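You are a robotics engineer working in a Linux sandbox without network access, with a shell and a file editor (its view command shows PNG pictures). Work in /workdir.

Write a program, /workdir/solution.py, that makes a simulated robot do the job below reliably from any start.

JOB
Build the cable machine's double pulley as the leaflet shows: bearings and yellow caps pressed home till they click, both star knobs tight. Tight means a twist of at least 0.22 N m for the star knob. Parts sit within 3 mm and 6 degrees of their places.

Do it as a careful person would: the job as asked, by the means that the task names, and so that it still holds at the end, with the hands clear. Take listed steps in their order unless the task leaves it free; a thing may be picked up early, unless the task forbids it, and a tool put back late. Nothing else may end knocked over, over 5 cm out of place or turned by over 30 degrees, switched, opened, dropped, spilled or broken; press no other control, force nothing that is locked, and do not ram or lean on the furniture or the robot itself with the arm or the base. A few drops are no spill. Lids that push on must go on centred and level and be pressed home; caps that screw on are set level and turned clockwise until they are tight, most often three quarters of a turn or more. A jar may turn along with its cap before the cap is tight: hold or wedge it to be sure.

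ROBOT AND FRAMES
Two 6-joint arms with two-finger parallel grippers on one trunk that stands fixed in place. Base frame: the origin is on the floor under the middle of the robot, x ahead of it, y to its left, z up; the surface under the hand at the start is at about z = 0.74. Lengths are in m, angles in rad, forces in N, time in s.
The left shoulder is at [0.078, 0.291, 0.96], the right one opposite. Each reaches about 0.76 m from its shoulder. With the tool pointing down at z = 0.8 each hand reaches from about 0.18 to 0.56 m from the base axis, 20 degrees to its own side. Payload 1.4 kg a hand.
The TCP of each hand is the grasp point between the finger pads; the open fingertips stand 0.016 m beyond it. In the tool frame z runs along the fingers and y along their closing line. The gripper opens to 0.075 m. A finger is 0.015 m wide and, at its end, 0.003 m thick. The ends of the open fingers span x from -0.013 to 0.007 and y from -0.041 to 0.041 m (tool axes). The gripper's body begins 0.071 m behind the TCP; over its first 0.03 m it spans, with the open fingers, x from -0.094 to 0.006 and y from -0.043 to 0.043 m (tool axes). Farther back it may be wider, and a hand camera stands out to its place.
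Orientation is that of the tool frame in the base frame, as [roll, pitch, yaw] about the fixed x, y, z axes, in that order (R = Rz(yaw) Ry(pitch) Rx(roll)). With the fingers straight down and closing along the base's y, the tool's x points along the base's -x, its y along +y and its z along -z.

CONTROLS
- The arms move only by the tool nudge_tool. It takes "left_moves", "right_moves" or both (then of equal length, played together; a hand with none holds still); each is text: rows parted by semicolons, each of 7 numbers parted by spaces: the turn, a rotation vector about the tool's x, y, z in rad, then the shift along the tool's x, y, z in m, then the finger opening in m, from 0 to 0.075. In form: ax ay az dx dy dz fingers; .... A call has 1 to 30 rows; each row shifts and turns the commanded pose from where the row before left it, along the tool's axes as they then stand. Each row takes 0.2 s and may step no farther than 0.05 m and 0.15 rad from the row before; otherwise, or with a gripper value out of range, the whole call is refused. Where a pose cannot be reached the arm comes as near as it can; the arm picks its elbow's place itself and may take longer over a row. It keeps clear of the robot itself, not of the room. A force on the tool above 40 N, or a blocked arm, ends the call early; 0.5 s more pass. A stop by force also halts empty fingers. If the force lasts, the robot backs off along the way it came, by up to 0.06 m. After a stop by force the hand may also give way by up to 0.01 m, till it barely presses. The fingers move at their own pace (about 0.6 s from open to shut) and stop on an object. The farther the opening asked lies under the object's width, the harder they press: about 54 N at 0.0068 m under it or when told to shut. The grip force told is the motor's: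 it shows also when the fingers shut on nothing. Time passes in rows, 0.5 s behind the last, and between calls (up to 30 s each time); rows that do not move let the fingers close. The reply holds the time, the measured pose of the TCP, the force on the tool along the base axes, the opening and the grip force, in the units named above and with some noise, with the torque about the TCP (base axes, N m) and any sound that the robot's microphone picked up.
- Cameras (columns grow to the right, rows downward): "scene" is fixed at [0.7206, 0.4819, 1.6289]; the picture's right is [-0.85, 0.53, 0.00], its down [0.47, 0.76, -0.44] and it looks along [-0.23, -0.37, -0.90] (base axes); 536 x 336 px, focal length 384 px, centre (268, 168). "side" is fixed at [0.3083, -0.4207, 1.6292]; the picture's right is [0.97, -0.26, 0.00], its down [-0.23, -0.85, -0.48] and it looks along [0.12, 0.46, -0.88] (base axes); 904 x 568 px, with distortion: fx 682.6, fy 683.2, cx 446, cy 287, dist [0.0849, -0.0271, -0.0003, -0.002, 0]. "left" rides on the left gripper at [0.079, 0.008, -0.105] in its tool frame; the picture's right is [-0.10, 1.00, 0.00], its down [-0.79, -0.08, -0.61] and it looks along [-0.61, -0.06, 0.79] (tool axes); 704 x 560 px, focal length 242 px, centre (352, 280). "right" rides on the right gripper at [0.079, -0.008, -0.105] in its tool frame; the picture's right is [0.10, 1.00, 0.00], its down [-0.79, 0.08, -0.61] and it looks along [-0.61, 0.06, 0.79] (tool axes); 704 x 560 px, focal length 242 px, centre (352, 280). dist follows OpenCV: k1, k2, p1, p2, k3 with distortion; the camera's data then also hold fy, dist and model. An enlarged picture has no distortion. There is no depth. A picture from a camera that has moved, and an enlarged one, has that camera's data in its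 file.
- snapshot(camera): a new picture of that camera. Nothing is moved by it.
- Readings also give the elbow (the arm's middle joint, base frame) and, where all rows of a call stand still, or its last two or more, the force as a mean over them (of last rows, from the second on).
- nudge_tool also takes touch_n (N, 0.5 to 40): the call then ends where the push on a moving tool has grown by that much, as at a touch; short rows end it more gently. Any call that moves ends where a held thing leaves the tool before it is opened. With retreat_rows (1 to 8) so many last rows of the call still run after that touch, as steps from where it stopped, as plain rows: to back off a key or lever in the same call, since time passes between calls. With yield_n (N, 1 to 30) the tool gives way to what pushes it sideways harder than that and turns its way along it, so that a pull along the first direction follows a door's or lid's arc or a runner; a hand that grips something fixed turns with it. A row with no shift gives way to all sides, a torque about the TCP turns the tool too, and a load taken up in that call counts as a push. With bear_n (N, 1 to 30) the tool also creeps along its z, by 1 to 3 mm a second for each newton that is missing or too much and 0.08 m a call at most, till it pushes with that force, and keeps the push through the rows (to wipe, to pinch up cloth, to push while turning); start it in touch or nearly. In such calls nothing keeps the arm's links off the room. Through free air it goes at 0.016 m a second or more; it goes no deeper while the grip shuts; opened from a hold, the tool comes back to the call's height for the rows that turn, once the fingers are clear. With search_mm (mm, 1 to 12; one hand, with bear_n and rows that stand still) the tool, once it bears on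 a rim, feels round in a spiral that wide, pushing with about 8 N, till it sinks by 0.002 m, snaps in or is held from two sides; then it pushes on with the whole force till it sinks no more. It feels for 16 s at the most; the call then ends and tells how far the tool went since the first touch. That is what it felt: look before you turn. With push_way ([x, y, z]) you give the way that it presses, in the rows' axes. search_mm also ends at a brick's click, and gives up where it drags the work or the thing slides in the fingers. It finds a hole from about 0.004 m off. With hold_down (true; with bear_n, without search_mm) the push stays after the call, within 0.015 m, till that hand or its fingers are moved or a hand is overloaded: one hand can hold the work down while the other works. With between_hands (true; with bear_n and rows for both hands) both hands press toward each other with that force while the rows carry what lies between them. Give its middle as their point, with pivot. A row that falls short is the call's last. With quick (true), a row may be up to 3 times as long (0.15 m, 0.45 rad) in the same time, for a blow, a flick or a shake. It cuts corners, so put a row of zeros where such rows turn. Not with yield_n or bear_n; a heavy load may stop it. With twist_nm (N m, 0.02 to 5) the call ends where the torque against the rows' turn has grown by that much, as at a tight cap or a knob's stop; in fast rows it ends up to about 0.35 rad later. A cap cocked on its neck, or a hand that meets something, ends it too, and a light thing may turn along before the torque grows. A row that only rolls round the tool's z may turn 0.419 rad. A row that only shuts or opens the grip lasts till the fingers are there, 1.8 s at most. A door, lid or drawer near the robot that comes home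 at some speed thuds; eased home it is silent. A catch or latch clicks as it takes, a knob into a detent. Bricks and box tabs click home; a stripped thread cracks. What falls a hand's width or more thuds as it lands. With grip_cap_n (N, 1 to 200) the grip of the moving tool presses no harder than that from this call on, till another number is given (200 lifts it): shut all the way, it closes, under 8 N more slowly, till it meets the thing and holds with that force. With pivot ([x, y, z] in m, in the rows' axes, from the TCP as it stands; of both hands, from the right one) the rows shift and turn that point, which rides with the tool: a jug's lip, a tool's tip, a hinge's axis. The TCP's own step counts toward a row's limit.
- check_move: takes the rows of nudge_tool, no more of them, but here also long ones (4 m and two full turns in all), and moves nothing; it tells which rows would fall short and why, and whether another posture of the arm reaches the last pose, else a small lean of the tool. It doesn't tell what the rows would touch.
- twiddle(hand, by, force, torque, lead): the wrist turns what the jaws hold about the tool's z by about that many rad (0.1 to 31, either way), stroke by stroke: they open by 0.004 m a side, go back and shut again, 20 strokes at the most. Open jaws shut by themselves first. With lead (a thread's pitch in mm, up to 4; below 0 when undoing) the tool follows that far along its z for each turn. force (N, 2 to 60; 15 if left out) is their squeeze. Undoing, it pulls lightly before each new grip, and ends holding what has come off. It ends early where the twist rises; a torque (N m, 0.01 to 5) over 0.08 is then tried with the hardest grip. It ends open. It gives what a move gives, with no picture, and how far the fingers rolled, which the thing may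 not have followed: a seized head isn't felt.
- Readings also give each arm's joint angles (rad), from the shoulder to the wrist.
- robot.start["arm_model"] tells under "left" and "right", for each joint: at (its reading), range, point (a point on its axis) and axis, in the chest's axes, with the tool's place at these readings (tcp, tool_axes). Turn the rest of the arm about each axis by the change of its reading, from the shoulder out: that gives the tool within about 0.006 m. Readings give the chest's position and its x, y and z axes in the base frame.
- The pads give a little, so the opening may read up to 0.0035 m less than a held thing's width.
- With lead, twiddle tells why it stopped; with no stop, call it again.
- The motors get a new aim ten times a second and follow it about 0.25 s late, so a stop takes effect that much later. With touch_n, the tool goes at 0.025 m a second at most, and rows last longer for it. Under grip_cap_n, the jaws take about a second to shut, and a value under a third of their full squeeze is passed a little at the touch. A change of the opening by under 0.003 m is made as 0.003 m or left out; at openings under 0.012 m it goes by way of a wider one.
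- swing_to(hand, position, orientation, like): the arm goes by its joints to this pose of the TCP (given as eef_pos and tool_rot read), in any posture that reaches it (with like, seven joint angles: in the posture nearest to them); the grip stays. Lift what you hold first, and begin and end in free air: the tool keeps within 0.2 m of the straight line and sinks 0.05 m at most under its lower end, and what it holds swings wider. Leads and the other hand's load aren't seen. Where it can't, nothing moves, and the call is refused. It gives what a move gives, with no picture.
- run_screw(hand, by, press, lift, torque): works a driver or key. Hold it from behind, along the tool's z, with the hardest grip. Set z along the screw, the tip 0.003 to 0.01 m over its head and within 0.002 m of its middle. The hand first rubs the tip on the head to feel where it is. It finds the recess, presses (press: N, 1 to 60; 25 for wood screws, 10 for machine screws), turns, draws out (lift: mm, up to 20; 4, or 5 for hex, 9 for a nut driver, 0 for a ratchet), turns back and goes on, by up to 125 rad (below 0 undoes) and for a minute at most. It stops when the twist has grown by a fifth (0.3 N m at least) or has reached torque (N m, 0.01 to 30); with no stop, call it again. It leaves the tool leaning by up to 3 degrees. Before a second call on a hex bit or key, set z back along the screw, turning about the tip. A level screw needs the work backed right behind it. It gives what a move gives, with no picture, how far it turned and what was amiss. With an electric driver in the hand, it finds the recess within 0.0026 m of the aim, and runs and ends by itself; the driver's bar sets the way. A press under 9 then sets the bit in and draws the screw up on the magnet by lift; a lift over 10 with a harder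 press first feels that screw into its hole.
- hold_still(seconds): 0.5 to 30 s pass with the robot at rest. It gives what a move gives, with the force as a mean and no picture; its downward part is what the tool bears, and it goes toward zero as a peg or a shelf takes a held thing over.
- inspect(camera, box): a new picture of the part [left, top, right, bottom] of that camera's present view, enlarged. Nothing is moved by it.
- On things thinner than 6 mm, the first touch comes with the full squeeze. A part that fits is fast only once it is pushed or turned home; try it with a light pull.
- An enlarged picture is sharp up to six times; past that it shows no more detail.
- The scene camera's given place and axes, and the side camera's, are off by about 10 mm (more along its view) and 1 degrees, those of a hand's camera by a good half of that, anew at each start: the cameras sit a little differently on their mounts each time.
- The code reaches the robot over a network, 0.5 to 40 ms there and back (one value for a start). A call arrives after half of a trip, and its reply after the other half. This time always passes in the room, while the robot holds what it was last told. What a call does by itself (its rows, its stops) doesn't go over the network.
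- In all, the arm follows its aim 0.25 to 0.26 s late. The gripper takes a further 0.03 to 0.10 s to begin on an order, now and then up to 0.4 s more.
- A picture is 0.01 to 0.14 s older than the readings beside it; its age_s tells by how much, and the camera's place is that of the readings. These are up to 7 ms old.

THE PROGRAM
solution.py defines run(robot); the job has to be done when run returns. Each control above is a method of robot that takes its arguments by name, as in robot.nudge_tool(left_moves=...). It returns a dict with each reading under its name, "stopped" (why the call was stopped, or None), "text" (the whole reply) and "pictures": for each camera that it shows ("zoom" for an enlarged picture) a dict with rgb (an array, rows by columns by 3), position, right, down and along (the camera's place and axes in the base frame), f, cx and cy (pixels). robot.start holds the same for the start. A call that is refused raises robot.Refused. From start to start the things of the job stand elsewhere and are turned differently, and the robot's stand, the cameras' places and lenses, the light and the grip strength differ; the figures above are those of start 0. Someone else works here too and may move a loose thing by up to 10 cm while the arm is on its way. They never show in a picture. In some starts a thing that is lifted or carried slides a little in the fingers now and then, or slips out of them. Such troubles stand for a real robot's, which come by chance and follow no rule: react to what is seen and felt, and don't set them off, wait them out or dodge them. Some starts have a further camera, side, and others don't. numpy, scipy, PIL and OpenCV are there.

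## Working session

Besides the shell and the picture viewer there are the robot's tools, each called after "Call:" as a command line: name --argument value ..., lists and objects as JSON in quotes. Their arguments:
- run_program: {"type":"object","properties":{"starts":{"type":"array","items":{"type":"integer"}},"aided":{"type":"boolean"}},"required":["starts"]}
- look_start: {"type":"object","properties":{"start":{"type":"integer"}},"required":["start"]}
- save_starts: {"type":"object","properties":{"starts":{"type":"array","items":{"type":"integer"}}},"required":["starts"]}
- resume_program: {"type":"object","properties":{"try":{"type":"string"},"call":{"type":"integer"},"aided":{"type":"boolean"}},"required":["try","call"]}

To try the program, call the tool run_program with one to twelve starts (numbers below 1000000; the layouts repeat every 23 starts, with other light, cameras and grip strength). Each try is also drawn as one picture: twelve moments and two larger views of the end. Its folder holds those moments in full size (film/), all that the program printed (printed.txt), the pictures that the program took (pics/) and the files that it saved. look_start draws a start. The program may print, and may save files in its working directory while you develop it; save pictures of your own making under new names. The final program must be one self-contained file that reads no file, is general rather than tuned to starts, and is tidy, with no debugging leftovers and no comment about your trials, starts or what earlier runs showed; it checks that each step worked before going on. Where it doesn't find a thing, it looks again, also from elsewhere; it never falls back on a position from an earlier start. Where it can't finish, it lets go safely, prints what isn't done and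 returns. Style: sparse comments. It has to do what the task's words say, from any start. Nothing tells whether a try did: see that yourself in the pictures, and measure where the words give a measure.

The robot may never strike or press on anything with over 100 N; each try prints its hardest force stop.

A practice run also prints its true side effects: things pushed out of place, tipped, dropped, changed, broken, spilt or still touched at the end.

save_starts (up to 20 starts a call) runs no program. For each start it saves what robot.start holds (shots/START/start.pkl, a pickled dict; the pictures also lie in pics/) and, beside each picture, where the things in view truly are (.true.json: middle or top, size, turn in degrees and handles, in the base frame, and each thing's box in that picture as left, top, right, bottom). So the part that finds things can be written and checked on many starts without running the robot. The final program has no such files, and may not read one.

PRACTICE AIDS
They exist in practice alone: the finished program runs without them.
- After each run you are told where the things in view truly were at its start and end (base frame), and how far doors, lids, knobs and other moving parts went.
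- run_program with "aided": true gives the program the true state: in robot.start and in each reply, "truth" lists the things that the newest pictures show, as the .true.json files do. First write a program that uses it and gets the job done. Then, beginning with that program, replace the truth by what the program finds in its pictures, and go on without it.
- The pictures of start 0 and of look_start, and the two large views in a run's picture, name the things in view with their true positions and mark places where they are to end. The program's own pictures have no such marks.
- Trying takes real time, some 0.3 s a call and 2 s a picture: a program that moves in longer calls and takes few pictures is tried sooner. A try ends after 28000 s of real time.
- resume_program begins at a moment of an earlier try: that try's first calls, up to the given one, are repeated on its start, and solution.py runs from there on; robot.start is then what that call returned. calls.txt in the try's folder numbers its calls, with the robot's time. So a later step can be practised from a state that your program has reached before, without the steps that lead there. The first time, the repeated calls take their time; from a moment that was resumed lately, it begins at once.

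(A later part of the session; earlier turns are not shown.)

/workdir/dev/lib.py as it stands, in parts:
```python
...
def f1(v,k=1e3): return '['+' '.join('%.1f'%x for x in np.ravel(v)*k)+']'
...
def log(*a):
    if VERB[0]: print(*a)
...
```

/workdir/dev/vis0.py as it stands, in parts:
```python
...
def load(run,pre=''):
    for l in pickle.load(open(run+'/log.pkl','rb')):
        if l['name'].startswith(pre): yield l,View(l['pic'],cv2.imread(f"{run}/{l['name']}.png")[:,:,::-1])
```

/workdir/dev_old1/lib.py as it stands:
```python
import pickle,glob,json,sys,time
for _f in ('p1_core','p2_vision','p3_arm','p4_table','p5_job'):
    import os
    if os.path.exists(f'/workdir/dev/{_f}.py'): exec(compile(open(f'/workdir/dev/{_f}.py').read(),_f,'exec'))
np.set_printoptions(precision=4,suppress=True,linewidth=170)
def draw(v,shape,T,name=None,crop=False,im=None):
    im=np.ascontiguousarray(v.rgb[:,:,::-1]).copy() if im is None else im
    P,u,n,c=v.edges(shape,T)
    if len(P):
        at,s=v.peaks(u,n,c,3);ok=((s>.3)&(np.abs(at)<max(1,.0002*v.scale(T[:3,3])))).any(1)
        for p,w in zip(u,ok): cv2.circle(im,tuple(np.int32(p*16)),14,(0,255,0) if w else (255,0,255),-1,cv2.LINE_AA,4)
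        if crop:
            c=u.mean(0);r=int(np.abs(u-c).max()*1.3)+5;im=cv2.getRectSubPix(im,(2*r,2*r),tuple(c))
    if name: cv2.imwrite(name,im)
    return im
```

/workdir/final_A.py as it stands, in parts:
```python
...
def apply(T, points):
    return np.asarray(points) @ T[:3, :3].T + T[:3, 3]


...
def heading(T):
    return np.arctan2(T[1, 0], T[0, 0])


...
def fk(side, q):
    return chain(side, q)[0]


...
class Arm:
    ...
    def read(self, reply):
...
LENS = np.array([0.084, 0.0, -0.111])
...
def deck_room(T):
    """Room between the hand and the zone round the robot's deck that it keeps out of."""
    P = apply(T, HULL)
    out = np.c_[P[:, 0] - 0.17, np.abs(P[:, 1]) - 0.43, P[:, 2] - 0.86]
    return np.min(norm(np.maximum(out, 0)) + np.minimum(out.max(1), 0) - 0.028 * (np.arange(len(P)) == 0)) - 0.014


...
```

Call:
run_program --starts '[506,510,512,514,515,516,519,520,521,524,525,526]'

```text
start 506: the program ran to its end; ended at 2263 s after 1382 calls; force stops 0; side effects: none; picture: runs/032_start506/film.png
truly, at the start (base frame, m): axle plate middle [0.417, 0.072, 0.77], turned 5.0 degrees; axle spacer middle [0.659, 0.389, 0.744], turned 80.0 degrees; axle spacer middle [0.537, 0.416, 0.744], turned -82.0 degrees; cable sheave middle [0.378, 0.289, 0.749], turned 163.0 degrees; axle spacer middle [0.385, 0.161, 0.744], turned 104.0 degrees; axle spacer middle [0.57, 0.069, 0.744], turned 14.0 degrees; cable sheave middle [0.51, 0.177, 0.749], turned 15.0 degrees; guard sleeve middle [0.303, -0.021, 0.757], turned 18.0 degrees; guard sleeve middle [0.469, -0.016, 0.757], turned -132.0 degrees; guard sleeve middle [0.537, -0.251, 0.757], turned -175.0 degrees; cover plate middle [0.655, 0.117, 0.756], turned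 -94.0 degrees; ball bearing middle [0.623, 0.254, 0.744], turned -138.0 degrees; star knob middle [0.571, -0.135, 0.752], turned 52.0 degrees; ball bearing middle [0.565, 0.328, 0.744], turned 137.0 degrees; star knob middle [0.406, -0.257, 0.752], turned 115.0 degrees; post cap middle [0.614, -0.257, 0.747], turned -130.0 degrees
truly, at the end (base frame, m): axle plate middle [0.361, 0.007, 0.77], turned -88.0 degrees; axle spacer middle [0.363, -0.034, 0.775], turned -11.0 degrees; axle spacer middle [0.36, 0.047, 0.749], turned 171.0 degrees; cable sheave middle [0.362, -0.034, 0.762], turned 90.0 degrees; axle spacer middle [0.363, -0.035, 0.749], turned 46.0 degrees; axle spacer middle [0.361, 0.047, 0.775], turned -44.0 degrees; cable sheave middle [0.36, 0.047, 0.762], turned -57.0 degrees; guard sleeve middle [0.364, -0.074, 0.762], turned 19.0 degrees; guard sleeve middle [0.359, 0.087, 0.762], turned -72.0 degrees; guard sleeve middle [0.362, 0.007, 0.762], turned -83.0 degrees; cover plate middle [0.362, 0.007, 0.782], turned -88.0 degrees; ball bearing middle [0.362, -0.034, 0.766], turned 134.0 degrees; star knob middle [0.36, 0.048, 0.796], turned 113.0 degrees; ball bearing middle [0.36, 0.047, 0.766], turned 49.0 degrees; star knob middle [0.363, -0.034, 0.796], turned 152.0 degrees; post cap middle [0.364, -0.074, 0.792], turned -40.0 degrees
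The double pulley is built.

start 510: the program ran to its end; ended at 2312 s after 1324 calls; force stops 0; side effects: none; picture: runs/032_start510/film.png
truly, at the start (base frame, m): axle plate middle [0.512, 0.108, 0.77], turned -86.0 degrees; axle spacer middle [0.677, 0.178, 0.744], turned -179.0 degrees; axle spacer middle [0.599, 0.189, 0.744], turned 139.0 degrees; cable sheave middle [0.354, 0.441, 0.749], turned 157.0 degrees; axle spacer middle [0.419, 0.322, 0.744], turned 64.0 degrees; axle spacer middle [0.368, 0.206, 0.744], turned -145.0 degrees; cable sheave middle [0.613, 0.269, 0.749], turned -61.0 degrees; guard sleeve middle [0.469, 0.248, 0.757], turned 134.0 degrees; guard sleeve middle [0.555, -0.249, 0.757], turned -76.0 degrees; guard sleeve middle [0.721, -0.076, 0.757], turned 124.0 degrees; cover plate middle [0.598, 0.059, 0.756], turned -88.0 degrees; ball bearing middle [0.577, 0.378, 0.744], turned -101.0 degrees; star knob middle [0.605, -0.085, 0.752], turned -26.0 degrees; ball bearing middle [0.65, 0.42, 0.744], turned -49.0 degrees; star knob middle [0.416, 0.129, 0.752], turned 144.0 degrees; post cap middle [0.474, -0.239, 0.747], turned 153.0 degrees
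truly, at the end (base frame, m): axle plate middle [0.285, 0.001, 0.77], turned -108.0 degrees; axle spacer middle [0.273, -0.039, 0.749], turned 45.0 degrees; cable sheave middle [0.273, -0.038, 0.762], turned 19.0 degrees; axle spacer middle [0.297, 0.04, 0.775], turned -29.0 degrees; axle spacer middle [0.298, 0.039, 0.749], turned 120.0 degrees; cable sheave middle [0.297, 0.04, 0.762], turned -168.0 degrees; guard sleeve middle [0.286, 0.001, 0.762], turned 27.0 degrees; guard sleeve middle [0.31, 0.078, 0.762], turned -3.0 degrees; guard sleeve middle [0.26, -0.076, 0.762], turned -179.0 degrees; cover plate middle [0.286, 0.0, 0.782], turned -108.0 degrees; ball bearing middle [0.297, 0.04, 0.766], turned 136.0 degrees; star knob middle [0.273, -0.038, 0.796], turned 12.0 degrees; ball bearing middle [0.273, -0.038, 0.766], turned -172.0 degrees; star knob middle [0.298, 0.04, 0.796], turned 156.0 degrees; post cap middle [0.285, 0.001, 0.792], turned -149.0 degrees; post cap middle [0.261, -0.076, 0.792], turned 35.0 degrees
Setback: the spacer is not where it was
Setback: the sleeve is not between the fingers
The double pulley is built.

start 512: the program ran to its end; ended at 2289 s after 1358 calls; force stops 0; side effects: none; picture: runs/032_start512/film.png
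truly, at the start (base frame, m): axle plate middle [0.442, 0.066, 0.77], turned 165.0 degrees; axle spacer middle [0.542, 0.253, 0.744], turned -9.0 degrees; axle spacer middle [0.453, 0.234, 0.744], turned -53.0 degrees; cable sheave middle [0.635, 0.346, 0.749], turned 7.0 degrees; axle spacer middle [0.601, 0.1, 0.744], turned 30.0 degrees; axle spacer middle [0.424, 0.297, 0.744], turned 73.0 degrees; cable sheave middle [0.539, 0.434, 0.749], turned -153.0 degrees; guard sleeve middle [0.52, -0.242, 0.757], turned 171.0 degrees; guard sleeve middle [0.42, -0.303, 0.757], turned 168.0 degrees; guard sleeve middle [0.673, -0.189, 0.757], turned -46.0 degrees; cover plate middle [0.663, 0.175, 0.756], turned -91.0 degrees; ball bearing middle [0.38, 0.323, 0.744], turned -93.0 degrees; star knob middle [0.289, -0.012, 0.752], turned -175.0 degrees; ball bearing middle [0.573, 0.162, 0.744], turned 150.0 degrees; star knob middle [0.664, -0.072, 0.752], turned 10.0 degrees; post cap middle [0.381, -0.078, 0.747], turned 99.0 degrees
truly, at the end (base frame, m): axle plate middle [0.335, 0.057, 0.77], turned 118.0 degrees; axle spacer middle [0.316, 0.093, 0.749], turned -72.0 degrees; axle spacer middle [0.355, 0.021, 0.749], turned -115.0 degrees; cable sheave middle [0.355, 0.02, 0.762], turned -39.0 degrees; axle spacer middle [0.355, 0.02, 0.775], turned -17.0 degrees; axle spacer middle [0.316, 0.093, 0.775], turned 12.0 degrees; cable sheave middle [0.316, 0.093, 0.762], turned 129.0 degrees; guard sleeve middle [0.335, 0.056, 0.762], turned -71.0 degrees; guard sleeve middle [0.297, 0.128, 0.762], turned -74.0 degrees; guard sleeve middle [0.374, -0.015, 0.762], turned 75.0 degrees; cover plate middle [0.334, 0.057, 0.782], turned 118.0 degrees; ball bearing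 middle [0.355, 0.02, 0.766], turned -168.0 degrees; star knob middle [0.316, 0.093, 0.796], turned -120.0 degrees; ball bearing middle [0.316, 0.093, 0.766], turned 104.0 degrees; star knob middle [0.354, 0.021, 0.796], turned 72.0 degrees; post cap middle [0.297, 0.128, 0.792], turned 84.0 degrees
The double pulley is built.

start 514: the program ran to its end; ended at 2670 s after 1634 calls; force stops 0; side effects: none; picture: runs/032_start514/film.png
truly, at the start (base frame, m): axle plate middle [0.419, 0.024, 0.77], turned -8.0 degrees; axle spacer middle [0.67, 0.101, 0.744], turned 64.0 degrees; axle spacer middle [0.447, -0.133, 0.744], turned 18.0 degrees; cable sheave middle [0.596, 0.258, 0.749], turned -137.0 degrees; axle spacer middle [0.256, 0.233, 0.744], turned 96.0 degrees; axle spacer middle [0.467, 0.099, 0.744], turned -174.0 degrees; cable sheave middle [0.485, 0.191, 0.749], turned -77.0 degrees; guard sleeve middle [0.622, -0.26, 0.757], turned 143.0 degrees; guard sleeve middle [0.526, -0.409, 0.757], turned -18.0 degrees; guard sleeve middle [0.61, 0.156, 0.757], turned -56.0 degrees; cover plate middle [0.623, -0.03, 0.756], turned -90.0 degrees; ball bearing middle [0.558, -0.051, 0.744], turned -13.0 degrees; star knob middle [0.452, -0.214, 0.752], turned 158.0 degrees; ball bearing middle [0.533, 0.411, 0.744], turned -122.0 degrees; star knob middle [0.393, -0.291, 0.752], turned 38.0 degrees; post cap middle [0.538, -0.213, 0.747], turned 165.0 degrees
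truly, at the end (base frame, m): axle plate middle [0.405, 0.038, 0.77], turned -2.0 degrees; axle spacer middle [0.446, 0.037, 0.775], turned 92.0 degrees; axle spacer middle [0.447, 0.036, 0.749], turned -14.0 degrees; cable sheave middle [0.446, 0.037, 0.762], turned -138.0 degrees; axle spacer middle [0.365, 0.04, 0.775], turned 17.0 degrees; axle spacer middle [0.365, 0.04, 0.749], turned -146.0 degrees; cable sheave middle [0.364, 0.04, 0.762], turned -64.0 degrees; guard sleeve middle [0.406, 0.039, 0.762], turned 141.0 degrees; guard sleeve middle [0.325, 0.041, 0.762], turned -8.0 degrees; guard sleeve middle [0.487, 0.035, 0.762], turned -43.0 degrees; cover plate middle [0.406, 0.038, 0.782], turned -2.0 degrees; ball bearing middle [0.446, 0.037, 0.766], turned -10.0 degrees; star knob middle [0.364, 0.04, 0.796], turned 142.0 degrees; ball bearing middle [0.364, 0.04, 0.766], turned -139.0 degrees; star knob middle [0.446, 0.037, 0.796], turned 0.0 degrees; post cap middle [0.405, 0.038, 0.792], turned 147.0 degrees
Setback: stopped in row 6 (right hand): the held thing left the tool; the commanded pose is now the measured one
Setback: the left arm does not reach
Setback: the right arm does not reach
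The double pulley is built.

start 515: the program ran to its end; ended at 2154 s after 1213 calls; force stops 0; side effects: none; picture: runs/032_start515/film.png
truly, at the start (base frame, m): axle plate middle [0.343, 0.125, 0.77], turned 110.0 degrees; axle spacer middle [0.462, 0.281, 0.744], turned 46.0 degrees; axle spacer middle [0.363, 0.475, 0.744], turned 114.0 degrees; cable sheave middle [0.494, 0.553, 0.749], turned -16.0 degrees; axle spacer middle [0.397, 0.346, 0.744], turned -28.0 degrees; axle spacer middle [0.436, 0.156, 0.744], turned -127.0 degrees; cable sheave middle [0.538, 0.412, 0.749], turned -77.0 degrees; guard sleeve middle [0.657, -0.253, 0.757], turned -72.0 degrees; guard sleeve middle [0.517, 0.127, 0.757], turned 77.0 degrees; guard sleeve middle [0.485, -0.086, 0.757], turned -150.0 degrees; cover plate middle [0.633, 0.24, 0.756], turned -88.0 degrees; ball bearing middle [0.634, 0.406, 0.744], turned -13.0 degrees; star knob middle [0.616, -0.108, 0.752], turned -35.0 degrees; ball bearing middle [0.529, 0.171, 0.744], turned 86.0 degrees; star knob middle [0.454, 0.037, 0.752], turned -49.0 degrees; post cap middle [0.636, 0.083, 0.747], turned 58.0 degrees
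truly, at the end (base frame, m): axle plate middle [0.313, 0.0, 0.77], turned 73.0 degrees; axle spacer middle [0.301, -0.04, 0.749], turned -63.0 degrees; axle spacer middle [0.324, 0.039, 0.749], turned -28.0 degrees; cable sheave middle [0.324, 0.039, 0.762], turned -152.0 degrees; axle spacer middle [0.3, -0.04, 0.775], turned -151.0 degrees; axle spacer middle [0.324, 0.039, 0.775], turned 142.0 degrees; cable sheave middle [0.3, -0.039, 0.762], turned 163.0 degrees; guard sleeve middle [0.289, -0.078, 0.762], turned 1.0 degrees; guard sleeve middle [0.312, 0.0, 0.762], turned -15.0 degrees; guard sleeve middle [0.335, 0.078, 0.762], turned -107.0 degrees; cover plate middle [0.312, 0.0, 0.782], turned 74.0 degrees; ball bearing middle [0.3, -0.039, 0.766], turned -125.0 degrees; star knob middle [0.301, -0.039, 0.796], turned 26.0 degrees; ball bearing middle [0.324, 0.039, 0.766], turned -65.0 degrees; star knob middle [0.324, 0.039, 0.796], turned -45.0 degrees; post cap middle [0.289, -0.078, 0.792], turned -33.0 degrees
The double pulley is built.

start 516: the program ran to its end; ended at 2337 s after 1342 calls; force stops 0; side effects: none; picture: runs/032_start516/film.png
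truly, at the start (base frame, m): axle plate middle [0.539, 0.242, 0.77], turned -98.0 degrees; axle spacer middle [0.579, 0.387, 0.744], turned -141.0 degrees; axle spacer middle [0.446, 0.391, 0.744], turned 169.0 degrees; cable sheave middle [0.48, 0.518, 0.749], turned -33.0 degrees; axle spacer middle [0.401, 0.37, 0.744], turned 139.0 degrees; axle spacer middle [0.702, 0.372, 0.744], turned -47.0 degrees; cable sheave middle [0.611, 0.552, 0.749], turned 72.0 degrees; guard sleeve middle [0.671, -0.185, 0.757], turned 26.0 degrees; guard sleeve middle [0.64, -0.039, 0.757], turned 28.0 degrees; guard sleeve middle [0.466, -0.222, 0.757], turned 143.0 degrees; cover plate middle [0.665, 0.217, 0.756], turned -85.0 degrees; ball bearing middle [0.524, 0.017, 0.744], turned 86.0 degrees; star knob middle [0.463, -0.111, 0.752], turned 165.0 degrees; ball bearing middle [0.355, 0.205, 0.744], turned 144.0 degrees; star knob middle [0.623, 0.024, 0.752], turned 175.0 degrees; post cap middle [0.429, 0.025, 0.747], turned 114.0 degrees
truly, at the end (base frame, m): axle plate middle [0.341, 0.006, 0.77], turned -120.0 degrees; axle spacer middle [0.32, -0.029, 0.775], turned 82.0 degrees; axle spacer middle [0.32, -0.029, 0.749], turned 34.0 degrees; cable sheave middle [0.321, -0.029, 0.762], turned 175.0 degrees; axle spacer middle [0.362, 0.042, 0.749], turned 3.0 degrees; axle spacer middle [0.362, 0.042, 0.775], turned -167.0 degrees; cable sheave middle [0.362, 0.042, 0.762], turned -78.0 degrees; guard sleeve middle [0.382, 0.076, 0.762], turned 86.0 degrees; guard sleeve middle [0.341, 0.006, 0.762], turned 73.0 degrees; guard sleeve middle [0.3, -0.064, 0.762], turned -172.0 degrees; cover plate middle [0.342, 0.006, 0.782], turned 60.0 degrees; ball bearing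 middle [0.321, -0.029, 0.766], turned 102.0 degrees; star knob middle [0.321, -0.029, 0.796], turned -147.0 degrees; ball bearing middle [0.362, 0.042, 0.766], turned 38.0 degrees; star knob middle [0.362, 0.042, 0.796], turned 28.0 degrees; post cap middle [0.341, 0.006, 0.792], turned 24.0 degrees
Setback: the bearing is not where it was
The double pulley is built.

start 519: the program ran to its end; ended at 2589 s after 1499 calls; force stops 0; side effects: none; picture: runs/032_start519/film.png
truly, at the start (base frame, m): axle plate middle [0.502, 0.08, 0.77], turned -75.0 degrees; axle spacer middle [0.589, 0.144, 0.744], turned 76.0 degrees; axle spacer middle [0.448, 0.209, 0.744], turned -160.0 degrees; cable sheave middle [0.635, 0.207, 0.749], turned 72.0 degrees; axle spacer middle [0.297, 0.185, 0.744], turned -96.0 degrees; axle spacer middle [0.35, 0.228, 0.744], turned 64.0 degrees; cable sheave middle [0.525, 0.287, 0.749], turned -71.0 degrees; guard sleeve middle [0.413, 0.037, 0.757], turned -101.0 degrees; guard sleeve middle [0.368, 0.034, 0.757], turned -105.0 degrees; guard sleeve middle [0.495, -0.162, 0.757], turned -101.0 degrees; cover plate middle [0.612, 0.014, 0.756], turned -97.0 degrees; ball bearing middle [0.55, 0.411, 0.744], turned -72.0 degrees; star knob middle [0.442, -0.237, 0.752], turned -17.0 degrees; ball bearing middle [0.496, 0.372, 0.744], turned -73.0 degrees; star knob middle [0.648, -0.4, 0.752], turned -174.0 degrees; post cap middle [0.323, -0.02, 0.747], turned 41.0 degrees
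truly, at the end (base frame, m): axle plate middle [0.259, 0.004, 0.77], turned -91.0 degrees; axle spacer middle [0.26, 0.045, 0.775], turned -16.0 degrees; axle spacer middle [0.259, 0.045, 0.749], turned 134.0 degrees; cable sheave middle [0.258, -0.037, 0.762], turned 12.0 degrees; axle spacer middle [0.257, -0.038, 0.749], turned -67.0 degrees; axle spacer middle [0.258, -0.037, 0.775], turned 50.0 degrees; cable sheave middle [0.26, 0.045, 0.762], turned -163.0 degrees; guard sleeve middle [0.26, 0.084, 0.762], turned -57.0 degrees; guard sleeve middle [0.258, -0.077, 0.762], turned -151.0 degrees; guard sleeve middle [0.258, 0.003, 0.762], turned -27.0 degrees; cover plate middle [0.259, 0.004, 0.782], turned -91.0 degrees; ball bearing middle [0.26, 0.045, 0.766], turned -179.0 degrees; star knob middle [0.259, 0.045, 0.796], turned 45.0 degrees; ball bearing middle [0.258, -0.037, 0.766], turned -178.0 degrees; star knob middle [0.258, -0.037, 0.796], turned -70.0 degrees; post cap middle [0.257, -0.077, 0.792], turned 23.0 degrees
Setback: the spacer is not where it was
Setback: the right arm does not reach
Setback: the right arm does not reach
Setback: the right arm does not reach
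Setback: the right arm does not reach
Setback: the right arm does not reach
Setback: the right arm does not reach
Setback: the right arm does not reach
The double pulley is built.

start 520: the program ran to its end; ended at 2226 s after 1307 calls; force stops 1, the hardest at 40 N; side effects: none; picture: runs/032_start520/film.png
truly, at the start (base frame, m): axle plate middle [0.337, 0.059, 0.77], turned -43.0 degrees; axle spacer middle [0.466, 0.031, 0.744], turned 71.0 degrees; axle spacer middle [0.599, 0.365, 0.744], turned 62.0 degrees; cable sheave middle [0.394, 0.242, 0.749], turned -153.0 degrees; axle spacer middle [0.498, 0.3, 0.744], turned -5.0 degrees; axle spacer middle [0.572, 0.034, 0.744], turned 91.0 degrees; cable sheave middle [0.44, 0.357, 0.749], turned 98.0 degrees; guard sleeve middle [0.51, -0.304, 0.757], turned 13.0 degrees; guard sleeve middle [0.512, 0.155, 0.757], turned -109.0 degrees; guard sleeve middle [0.306, -0.299, 0.757], turned -10.0 degrees; cover plate middle [0.653, -0.001, 0.756], turned -90.0 degrees; ball bearing middle [0.573, 0.187, 0.744], turned 30.0 degrees; star knob middle [0.342, -0.09, 0.752], turned 54.0 degrees; ball bearing middle [0.642, 0.191, 0.744], turned -90.0 degrees; star knob middle [0.496, -0.081, 0.752], turned 10.0 degrees; post cap middle [0.579, -0.138, 0.747], turned -103.0 degrees
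truly, at the end (base frame, m): axle plate middle [0.289, 0.007, 0.77], turned -106.0 degrees; axle spacer middle [0.301, 0.046, 0.749], turned 100.0 degrees; axle spacer middle [0.3, 0.046, 0.775], turned -58.0 degrees; cable sheave middle [0.278, -0.033, 0.762], turned 115.0 degrees; axle spacer middle [0.278, -0.033, 0.749], turned -113.0 degrees; axle spacer middle [0.278, -0.033, 0.775], turned 16.0 degrees; cable sheave middle [0.3, 0.046, 0.762], turned -22.0 degrees; guard sleeve middle [0.312, 0.084, 0.762], turned 87.0 degrees; guard sleeve middle [0.29, 0.007, 0.762], turned 160.0 degrees; guard sleeve middle [0.268, -0.072, 0.762], turned 19.0 degrees; cover plate middle [0.29, 0.007, 0.782], turned -106.0 degrees; ball bearing middle [0.3, 0.046, 0.766], turned -60.0 degrees; star knob middle [0.278, -0.033, 0.796], turned 15.0 degrees; ball bearing middle [0.278, -0.033, 0.766], turned 161.0 degrees; star knob middle [0.301, 0.046, 0.796], turned 35.0 degrees; post cap middle [0.289, 0.007, 0.792], turned -39.0 degrees
Setback: stopped in row 9 (left hand): the held thing left the tool; the commanded pose is now the measured one
The double pulley is built.

start 521: the program ran to its end; ended at 2131 s after 1245 calls; force stops 0; side effects: none; picture: runs/032_start521/film.png
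truly, at the start (base frame, m): axle plate middle [0.518, -0.033, 0.77], turned -87.0 degrees; axle spacer middle [0.37, 0.188, 0.744], turned -41.0 degrees; axle spacer middle [0.455, -0.211, 0.744], turned -51.0 degrees; cable sheave middle [0.347, 0.065, 0.749], turned -95.0 degrees; axle spacer middle [0.352, 0.272, 0.744], turned 6.0 degrees; axle spacer middle [0.493, 0.097, 0.744], turned -127.0 degrees; cable sheave middle [0.556, 0.197, 0.749], turned 177.0 degrees; guard sleeve middle [0.451, -0.253, 0.757], turned -41.0 degrees; guard sleeve middle [0.556, -0.188, 0.757], turned -22.0 degrees; guard sleeve middle [0.37, -0.325, 0.757], turned 125.0 degrees; cover plate middle [0.623, 0.051, 0.756], turned -78.0 degrees; ball bearing middle [0.667, -0.137, 0.744], turned 84.0 degrees; star knob middle [0.368, -0.024, 0.752], turned 106.0 degrees; ball bearing middle [0.471, 0.249, 0.744], turned -55.0 degrees; star knob middle [0.526, -0.306, 0.752], turned -47.0 degrees; post cap middle [0.622, -0.315, 0.747], turned -122.0 degrees
truly, at the end (base frame, m): axle plate middle [0.288, -0.026, 0.77], turned -77.0 degrees; axle spacer middle [0.279, 0.013, 0.749], turned -103.0 degrees; axle spacer middle [0.297, -0.066, 0.775], turned -28.0 degrees; cable sheave middle [0.297, -0.066, 0.762], turned -51.0 degrees; axle spacer middle [0.278, 0.013, 0.775], turned -71.0 degrees; axle spacer middle [0.297, -0.067, 0.749], turned -174.0 degrees; cable sheave middle [0.278, 0.013, 0.762], turned 114.0 degrees; guard sleeve middle [0.288, -0.026, 0.762], turned 62.0 degrees; guard sleeve middle [0.27, 0.053, 0.762], turned 66.0 degrees; guard sleeve middle [0.306, -0.105, 0.762], turned -132.0 degrees; cover plate middle [0.288, -0.027, 0.782], turned -77.0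 degrees; ball bearing middle [0.297, -0.066, 0.766], turned -176.0 degrees; star knob middle [0.279, 0.014, 0.796], turned 63.0 degrees; ball bearing middle [0.278, 0.013, 0.766], turned -130.0 degrees; star knob middle [0.297, -0.066, 0.796], turned 39.0 degrees; post cap middle [0.288, -0.026, 0.792], turned -18.0 degrees
The double pulley is built.

start 524: the program ran to its end; ended at 2265 s after 1336 calls; force stops 0; side effects: none; picture: runs/032_start524/film.png
truly, at the start (base frame, m): axle plate middle [0.532, 0.171, 0.77], turned 178.0 degrees; axle spacer middle [0.687, 0.262, 0.744], turned 4.0 degrees; axle spacer middle [0.617, 0.374, 0.744], turned -26.0 degrees; cable sheave middle [0.552, 0.273, 0.749], turned -173.0 degrees; axle spacer middle [0.511, 0.366, 0.744], turned 174.0 degrees; axle spacer middle [0.672, 0.345, 0.744], turned 179.0 degrees; cable sheave middle [0.339, 0.314, 0.749], turned 161.0 degrees; guard sleeve middle [0.556, 0.083, 0.757], turned -178.0 degrees; guard sleeve middle [0.428, -0.23, 0.757], turned -7.0 degrees; guard sleeve middle [0.424, -0.153, 0.757], turned -96.0 degrees; cover plate middle [0.673, 0.02, 0.756], turned -90.0 degrees; ball bearing middle [0.529, -0.198, 0.744], turned 69.0 degrees; star knob middle [0.504, -0.269, 0.752], turned 128.0 degrees; ball bearing middle [0.489, 0.055, 0.744], turned -106.0 degrees; star knob middle [0.591, 0.023, 0.752], turned -62.0 degrees; post cap middle [0.603, -0.067, 0.747], turned -38.0 degrees
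truly, at the end (base frame, m): axle plate middle [0.309, 0.004, 0.77], turned 76.0 degrees; axle spacer middle [0.319, 0.044, 0.775], turned -98.0 degrees; axle spacer middle [0.299, -0.036, 0.749], turned -112.0 degrees; cable sheave middle [0.319, 0.043, 0.762], turned 83.0 degrees; axle spacer middle [0.319, 0.043, 0.749], turned 70.0 degrees; axle spacer middle [0.3, -0.036, 0.775], turned 75.0 degrees; cable sheave middle [0.3, -0.036, 0.762], turned 43.0 degrees; guard sleeve middle [0.29, -0.075, 0.762], turned 109.0 degrees; guard sleeve middle [0.329, 0.082, 0.762], turned 54.0 degrees; guard sleeve middle [0.309, 0.004, 0.762], turned -35.0 degrees; cover plate middle [0.309, 0.003, 0.782], turned -104.0 degrees; ball bearing middle [0.319, 0.043, 0.766], turned 129.0 degrees; star knob middle [0.319, 0.043, 0.796], turned -128.0 degrees; ball bearing middle [0.3, -0.036, 0.766], turned -60.0 degrees; star knob middle [0.299, -0.036, 0.796], turned 174.0 degrees; post cap middle [0.289, -0.075, 0.792], turned 6.0 degrees
The double pulley is built.

start 525: the program ran to its end; ended at 1298 s after 740 calls; force stops 0; side effects: none; picture: runs/032_start525/film.png
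truly, at the start (base frame, m): axle plate middle [0.5, 0.085, 0.77], turned -88.0 degrees; axle spacer middle [0.483, 0.223, 0.744], turned -102.0 degrees; axle spacer middle [0.421, -0.043, 0.744], turned 73.0 degrees; cable sheave middle [0.388, 0.155, 0.749], turned -160.0 degrees; axle spacer middle [0.298, 0.203, 0.744], turned -91.0 degrees; axle spacer middle [0.615, 0.256, 0.744], turned -89.0 degrees; cable sheave middle [0.444, 0.48, 0.749], turned -160.0 degrees; guard sleeve middle [0.546, -0.278, 0.757], turned -58.0 degrees; guard sleeve middle [0.647, -0.067, 0.757], turned -163.0 degrees; guard sleeve middle [0.464, -0.078, 0.757], turned -52.0 degrees; cover plate middle [0.603, 0.122, 0.756], turned -107.0 degrees; ball bearing middle [0.4, 0.062, 0.744], turned -106.0 degrees; star knob middle [0.585, -0.133, 0.752], turned -88.0 degrees; ball bearing middle [0.323, 0.271, 0.744], turned -171.0 degrees; star knob middle [0.457, -0.249, 0.752], turned 41.0 degrees; post cap middle [0.423, -0.115, 0.747], turned -150.0 degrees
truly, at the end (base frame, m): axle plate middle [0.316, -0.072, 0.77], turned -106.0 degrees; axle spacer middle [0.305, -0.112, 0.749], turned 167.0 degrees; axle spacer middle [0.327, -0.032, 0.749], turned 103.0 degrees; cable sheave middle [0.328, -0.032, 0.762], turned -145.0 degrees; axle spacer middle [0.328, -0.032, 0.775], turned -75.0 degrees; axle spacer middle [0.305, -0.111, 0.775], turned 166.0 degrees; cable sheave middle [0.305, -0.111, 0.762], turned 67.0 degrees; guard sleeve middle [0.339, 0.007, 0.762], turned 16.0 degrees; guard sleeve middle [0.293, -0.15, 0.762], turned -104.0 degrees; guard sleeve middle [0.316, -0.072, 0.762], turned -7.0 degrees; cover plate middle [0.269, -0.031, 0.75], turned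 74.0 degrees; ball bearing middle [0.328, -0.032, 0.766], turned -167.0 degrees; star knob middle [0.585, -0.133, 0.752], turned -88.0 degrees; ball bearing middle [0.305, -0.111, 0.766], turned 116.0 degrees; star knob middle [0.457, -0.249, 0.752], turned 41.0 degrees; post cap middle [0.423, -0.115, 0.747], turned -150.0 degrees
Setback: the spacer is not where it was
Setback: the sheave is not seen in the hand
Setback: stopped in row 23 (left hand): the held thing left the tool; the commanded pose is now the measured one
Setback: there is no way to move the cover plate
Setback: there is no way to move the cover plate
Setback: there is no way to move the cover plate
Setback: there is no way to move the cover plate
Setback: there is no way to move the cover plate
Setback: there is no way to move the cover plate
Setback: there is no way to move the cover plate
Not mounted: 1 x cover plate, 2 x star knob, 3 x cap

start 526: the program ran to its end; ended at 2271 s after 1316 calls; force stops 0; side effects: none; picture: runs/032_start526/film.png
truly, at the start (base frame, m): axle plate middle [0.357, 0.15, 0.77], turned -48.0 degrees; axle spacer middle [0.441, 0.32, 0.744], turned 121.0 degrees; axle spacer middle [0.476, 0.116, 0.744], turned 39.0 degrees; cable sheave middle [0.348, 0.364, 0.749], turned -124.0 degrees; axle spacer middle [0.683, 0.269, 0.744], turned 33.0 degrees; axle spacer middle [0.529, 0.178, 0.744], turned -30.0 degrees; cable sheave middle [0.574, 0.388, 0.749], turned 99.0 degrees; guard sleeve middle [0.271, -0.192, 0.757], turned 113.0 degrees; guard sleeve middle [0.384, -0.056, 0.757], turned -146.0 degrees; guard sleeve middle [0.668, 0.042, 0.757], turned 23.0 degrees; cover plate middle [0.605, 0.099, 0.756], turned -88.0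 degrees; ball bearing middle [0.426, 0.455, 0.744], turned -118.0 degrees; star knob middle [0.544, -0.158, 0.752], turned 132.0 degrees; ball bearing middle [0.627, 0.553, 0.744], turned 127.0 degrees; star knob middle [0.619, -0.13, 0.752], turned -10.0 degrees; post cap middle [0.522, 0.127, 0.747], turned -126.0 degrees
truly, at the end (base frame, m): axle plate middle [0.31, 0.002, 0.77], turned -105.0 degrees; axle spacer middle [0.3, -0.038, 0.749], turned 14.0 degrees; axle spacer middle [0.32, 0.042, 0.775], turned -31.0 degrees; cable sheave middle [0.32, 0.042, 0.762], turned 116.0 degrees; axle spacer middle [0.3, -0.038, 0.775], turned -70.0 degrees; axle spacer middle [0.32, 0.042, 0.749], turned -120.0 degrees; cable sheave middle [0.3, -0.038, 0.762], turned -24.0 degrees; guard sleeve middle [0.31, 0.002, 0.762], turned 88.0 degrees; guard sleeve middle [0.33, 0.081, 0.762], turned -100.0 degrees; guard sleeve middle [0.29, -0.076, 0.762], turned -83.0 degrees; cover plate middle [0.31, 0.002, 0.782], turned 76.0 degrees; ball bearing middle [0.32, 0.042, 0.766], turned 108.0 degrees; star knob middle [0.321, 0.042, 0.796], turned 122.0 degrees; ball bearing middle [0.3, -0.038, 0.766], turned -164.0 degrees; star knob middle [0.3, -0.037, 0.796], turned 44.0 degrees; post cap middle [0.29, -0.076, 0.792], turned 146.0 degrees
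Setback: stopped in row 7 (left hand): the held thing left the tool; the commanded pose is now the measured one
The double pulley is built.
```

View /workdir/runs/032_start525/film.png

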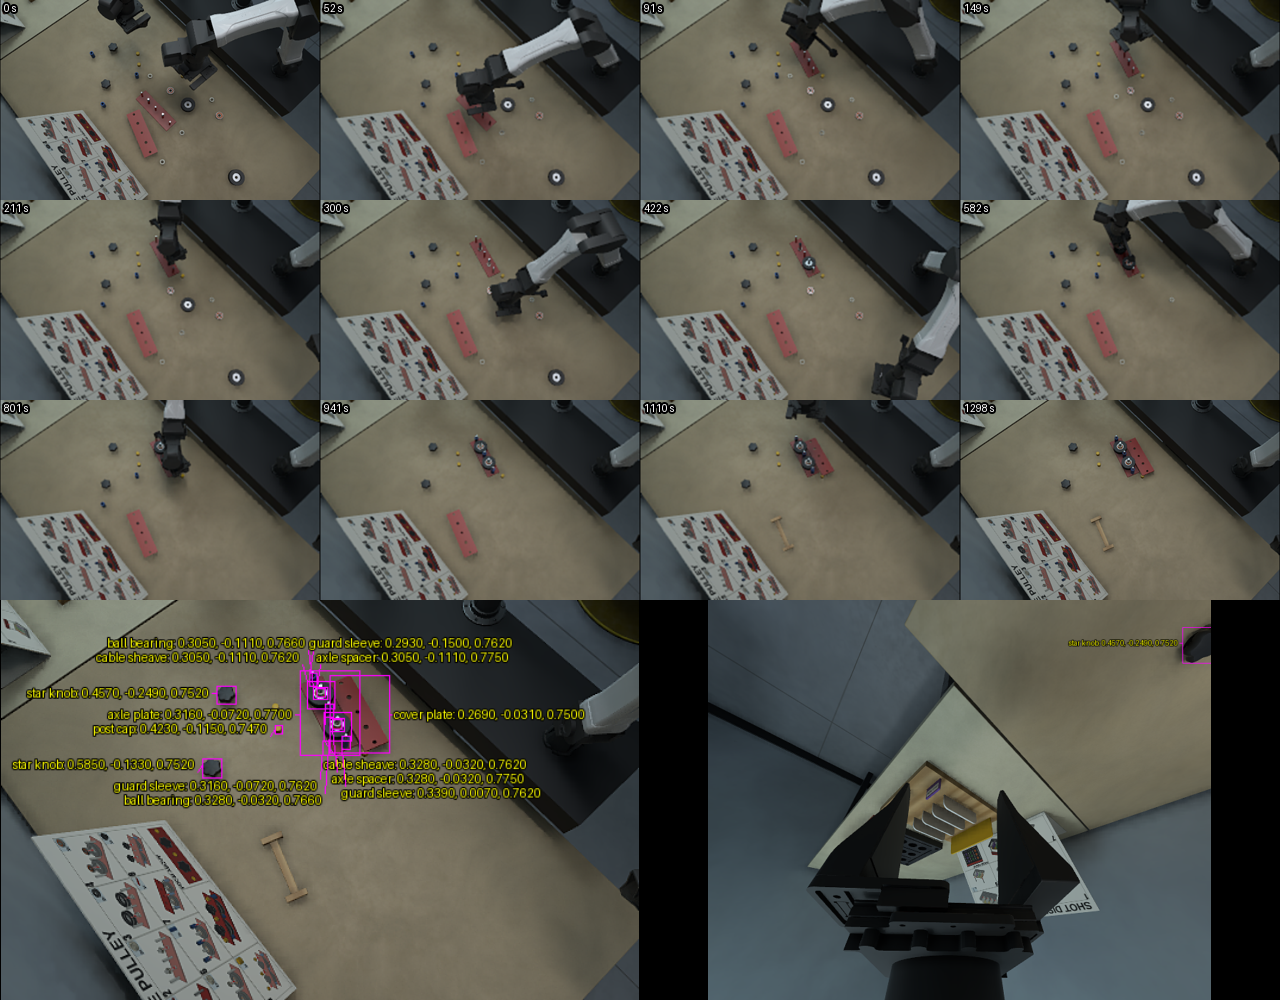

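```bash
cd /workdir/runs; ls 032_start525 032_start525/film; grep -n -i "left the tool" 032_start525/calls.txt | cut -c1-200; sed -n 1,3p 032_start525/calls.txt | cut -c1-200; ls 032_start525/pics | tail -3
```

```text
032_start525:
calls.txt
film
film.png
pics
printed.txt
solution.py

032_start525/film:
00_0s.png
01_52s.png
02_91s.png
03_149s.png
04_211s.png
05_300s.png
06_422s.png
07_582s.png
08_801s.png
09_941s.png
10_1110s.png
11_1298s.png
1 0.8 s swing_to
2 5.8 s nudge_tool
3 6.5 s swing_to
791_zoom.png
794_zoom.json
794_zoom.png
```

```bash
cd /workdir/dev; cat > an14.py <<'E'
from lib import *
import re
rows=[]
for d in sorted(glob.glob('/workdir/runs/02[89]*')+glob.glob('/workdir/runs/03[01]*')):
    bad={int(l.split('/')[0]) for l in open(d+'/out.txt') if 'out of reach' in l and '!' in l}
    short={int(l.split('/')[0]) for l in open(d+'/out.txt') if ' twist ' in l and 'FAILED' not in l and float(l.split()[2])<float(l.split()[4][:-1])-.08}
    L=pickle.load(open(d+'/log.pkl','rb'))
    for e in L['LOG']:
        if e['by']=='twist' or e['call'] in bad:
            Ts=[fk(e['side'],a) for a in e['aims']]
            r=[deck_room(T) for T in Ts];T=Ts[int(np.argmin(r))]
            if min(r)<.0 or e['call'] in bad|short: rows.append((min(r),d[-12:],e['call'],e['by'],e['side'],'BAD' if e['call'] in bad else 'short' if e['call'] in short else '',deck_room(e['tool']),apply(T,LENS),apply(e['tool'],LENS),np.degrees(heading(T))))
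rows.sort(key=lambda r:r[0])
print(len(rows),np.histogram([r[0] for r in rows if not r[5]],np.arange(-.06,.001,.005))[0])
for r in rows:
    if r[5]: print(f1(r[0]),*r[1:6],f1(r[6]),f1(r[7]),f1(r[8]),'%.0f'%r[9])
E
python3 an14.py; grep -n "SCREW" -A12 ../runs/031_start427/out.txt | sed -n 14,28p | cut -c1-150
```

```text
422 [  0   0   0   0   1   5   7  26  39  51 105 180]
[-37.1] 028_start223 910 twist right BAD [2.6] [164.4 95.1 864.9] [180.2 88.9 903.4] 174
[-20.0] 028_start211 951 twist right BAD [-3.1] [312.1 -7.1 902.8] [325.1 -7.9 933.2] -49
[-10.9] 031_start427 1197 twist left BAD [3.9] [294.8 50.9 903.5] [294.9 48.9 921.1] 53
[-7.8] 031_start427 748 twist right BAD [11.4] [296.8 -36.0 884.3] [318.2 -25.3 915.9] -61
[-4.4] 029_start243 797 twist right BAD [15.9] [298.7 -30.2 885.1] [318.2 -27.6 915.7] -59
[-3.7] 031_start427 1152 twist right BAD [6.9] [294.3 -104.5 891.9] [304.9 -106.6 916.0] -58
[-2.0] 031_start427 845 twist left BAD [16.0] [330.2 111.5 887.1] [340.8 96.0 914.2] 27
[8.4] 029_start243 799 set_opening right BAD [16.8] [311.8 -18.3 916.0] [318.7 -28.2 917.0] -52
--
488:770/134 SCREW left [   6.     -161.9272   28.0728]
489-774/135 plate left q 0.72 n 214 [-2.8 -1.2 -2.5 -1.9 -0.1 0.2]
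490-774/135 mounted star knob q 0.72 n 78 [0.0 0.1 1.8] [2.7 1.0 1000.0]
491-782/135 short [0.6]
492-782/135 at [1.2 4.0 13.1]
493-784/135 grip w 38.1 f 33
494-785/135   twist 0.597 of 0.600: 0.00 [-0.02 -0.01  0.04 -3.    3.6   3.2 ] [0.9 -0.6 1.5]
495-786/135   twist 0.601 of 0.600: 0.01 [ 0.01 -0.21  0.07 -3.2   3.4   5.2 ] [1.1 -0.5 1.4]
496-787/135   twist 0.594 of 0.600: 0.02 [-0.01 -0.15  0.09  3.5  -3.8   1.8 ] [0.8 -0.2 2.0]
497-788/135   twist 0.198 of 0.200: 0.02 [-0.05 -0.12  0.1   3.2  -2.4   7.1 ] [0.7 -0.7 1.4]
498-789/135   twist 0.199 of 0.200: -0.03 [-0.07  0.03  0.04  2.8  -1.1   6.1 ] [0.7 -1.0 1.2]
499-790/135   twist 0.202 of 0.200: 0.00 [ 0.14  0.04  0.08  3.1  -2.9   9.4 ] [0.8 -0.8 1.0]
500-791/135   twist 0.195 of 0.200: 0.00 [ 0.19  0.14  0.08  2.1  -3.5   9.8 ] [0.3 -0.7 0.9]
--
```

```bash
cd /workdir/dev; cat > an15.py <<'E'
from lib import *
rows=[]
for d in sorted(glob.glob('/workdir/runs/02[89]*')+glob.glob('/workdir/runs/03[01]*')):
    T=open(d+'/out.txt').read().split('\n')
    L=pickle.load(open(d+'/log.pkl','rb'))
    for i,l in enumerate(T):
        if 'THREAD cover' in l:
            c=int(l.split('/')[0]);E=[e for e in L['LOG'] if e['call']>c and e['by']=='follow'][:4]
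            j=next(k for k in range(i,len(T)) if 'CHECKP' in T[k] or 'END' in T[k])
            a,b=E[1]['tool'][:3,3],E[3]['tool'][:3,3]
            rows.append((round(E[1]['q'][2],2),d[-3:],'far' if a[0]>b[0] else 'deck','%.2f'%b[0],sum('blocked' in x for x in T[i:j]),sum('felt' in x for x in T[i:j])))
rows.sort();print('; '.join(' '.join(map(str,r)) for r in rows))
E
python3 an15.py
```

```text
1.45 229 far 0.32 0 0; 1.48 228 deck 0.44 0 1; 1.48 417 far 0.31 0 1; 1.48 436 far 0.31 0 0; 1.49 233 far 0.31 0 0; 1.49 435 deck 0.44 0 1; 1.55 308 far 0.31 0 0; 1.56 319 far 0.31 0 1; 1.57 217 far 0.32 0 1; 1.58 309 far 0.32 0 0; 1.59 223 far 0.29 0 0; 1.59 307 far 0.31 0 1; 1.61 245 far 0.29 0 0; 1.64 216 far 0.32 0 1; 1.65 237 far 0.31 0 1; 1.66 430 far 0.28 0 1; 1.67 234 far 0.30 0 0; 1.69 225 far 0.31 0 1; 1.7 211 far 0.29 0 1; 1.71 318 deck 0.32 0 0; 1.72 248 far 0.31 0 1; 1.74 247 deck 0.39 0 1; 1.77 215 far 0.41 0 1; 1.78 421 far 0.34 0 1; 1.8 426 far 0.29 0 2; 1.81 232 far 0.29 0 0; 1.81 311 far 0.29 0 1; 1.82 243 far 0.26 1 4; 1.83 416 far 0.29 0 1; 1.85 425 far 0.29 0 1; 1.86 213 far 0.34 0 1; 1.86 310 far 0.29 0 1; 1.86 313 far 0.33 0 1; 1.88 427 far 0.26 0 1; 1.89 305 far 0.33 0 1; 1.91 230 deck 0.37 0 0; 1.92 207 deck 0.37 0 1; 1.92 221 far 0.28 0 1; 2.11 258 deck 0.41 0 0; 2.11 281 deck 0.41 0 1; 2.11 419 deck 0.41 0 0; 2.13 231 deck 0.34 0 0; 2.13 235 deck 0.40 1 4; 2.13 304 deck 0.40 0 1; 2.13 415 deck 0.34 0 0
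```

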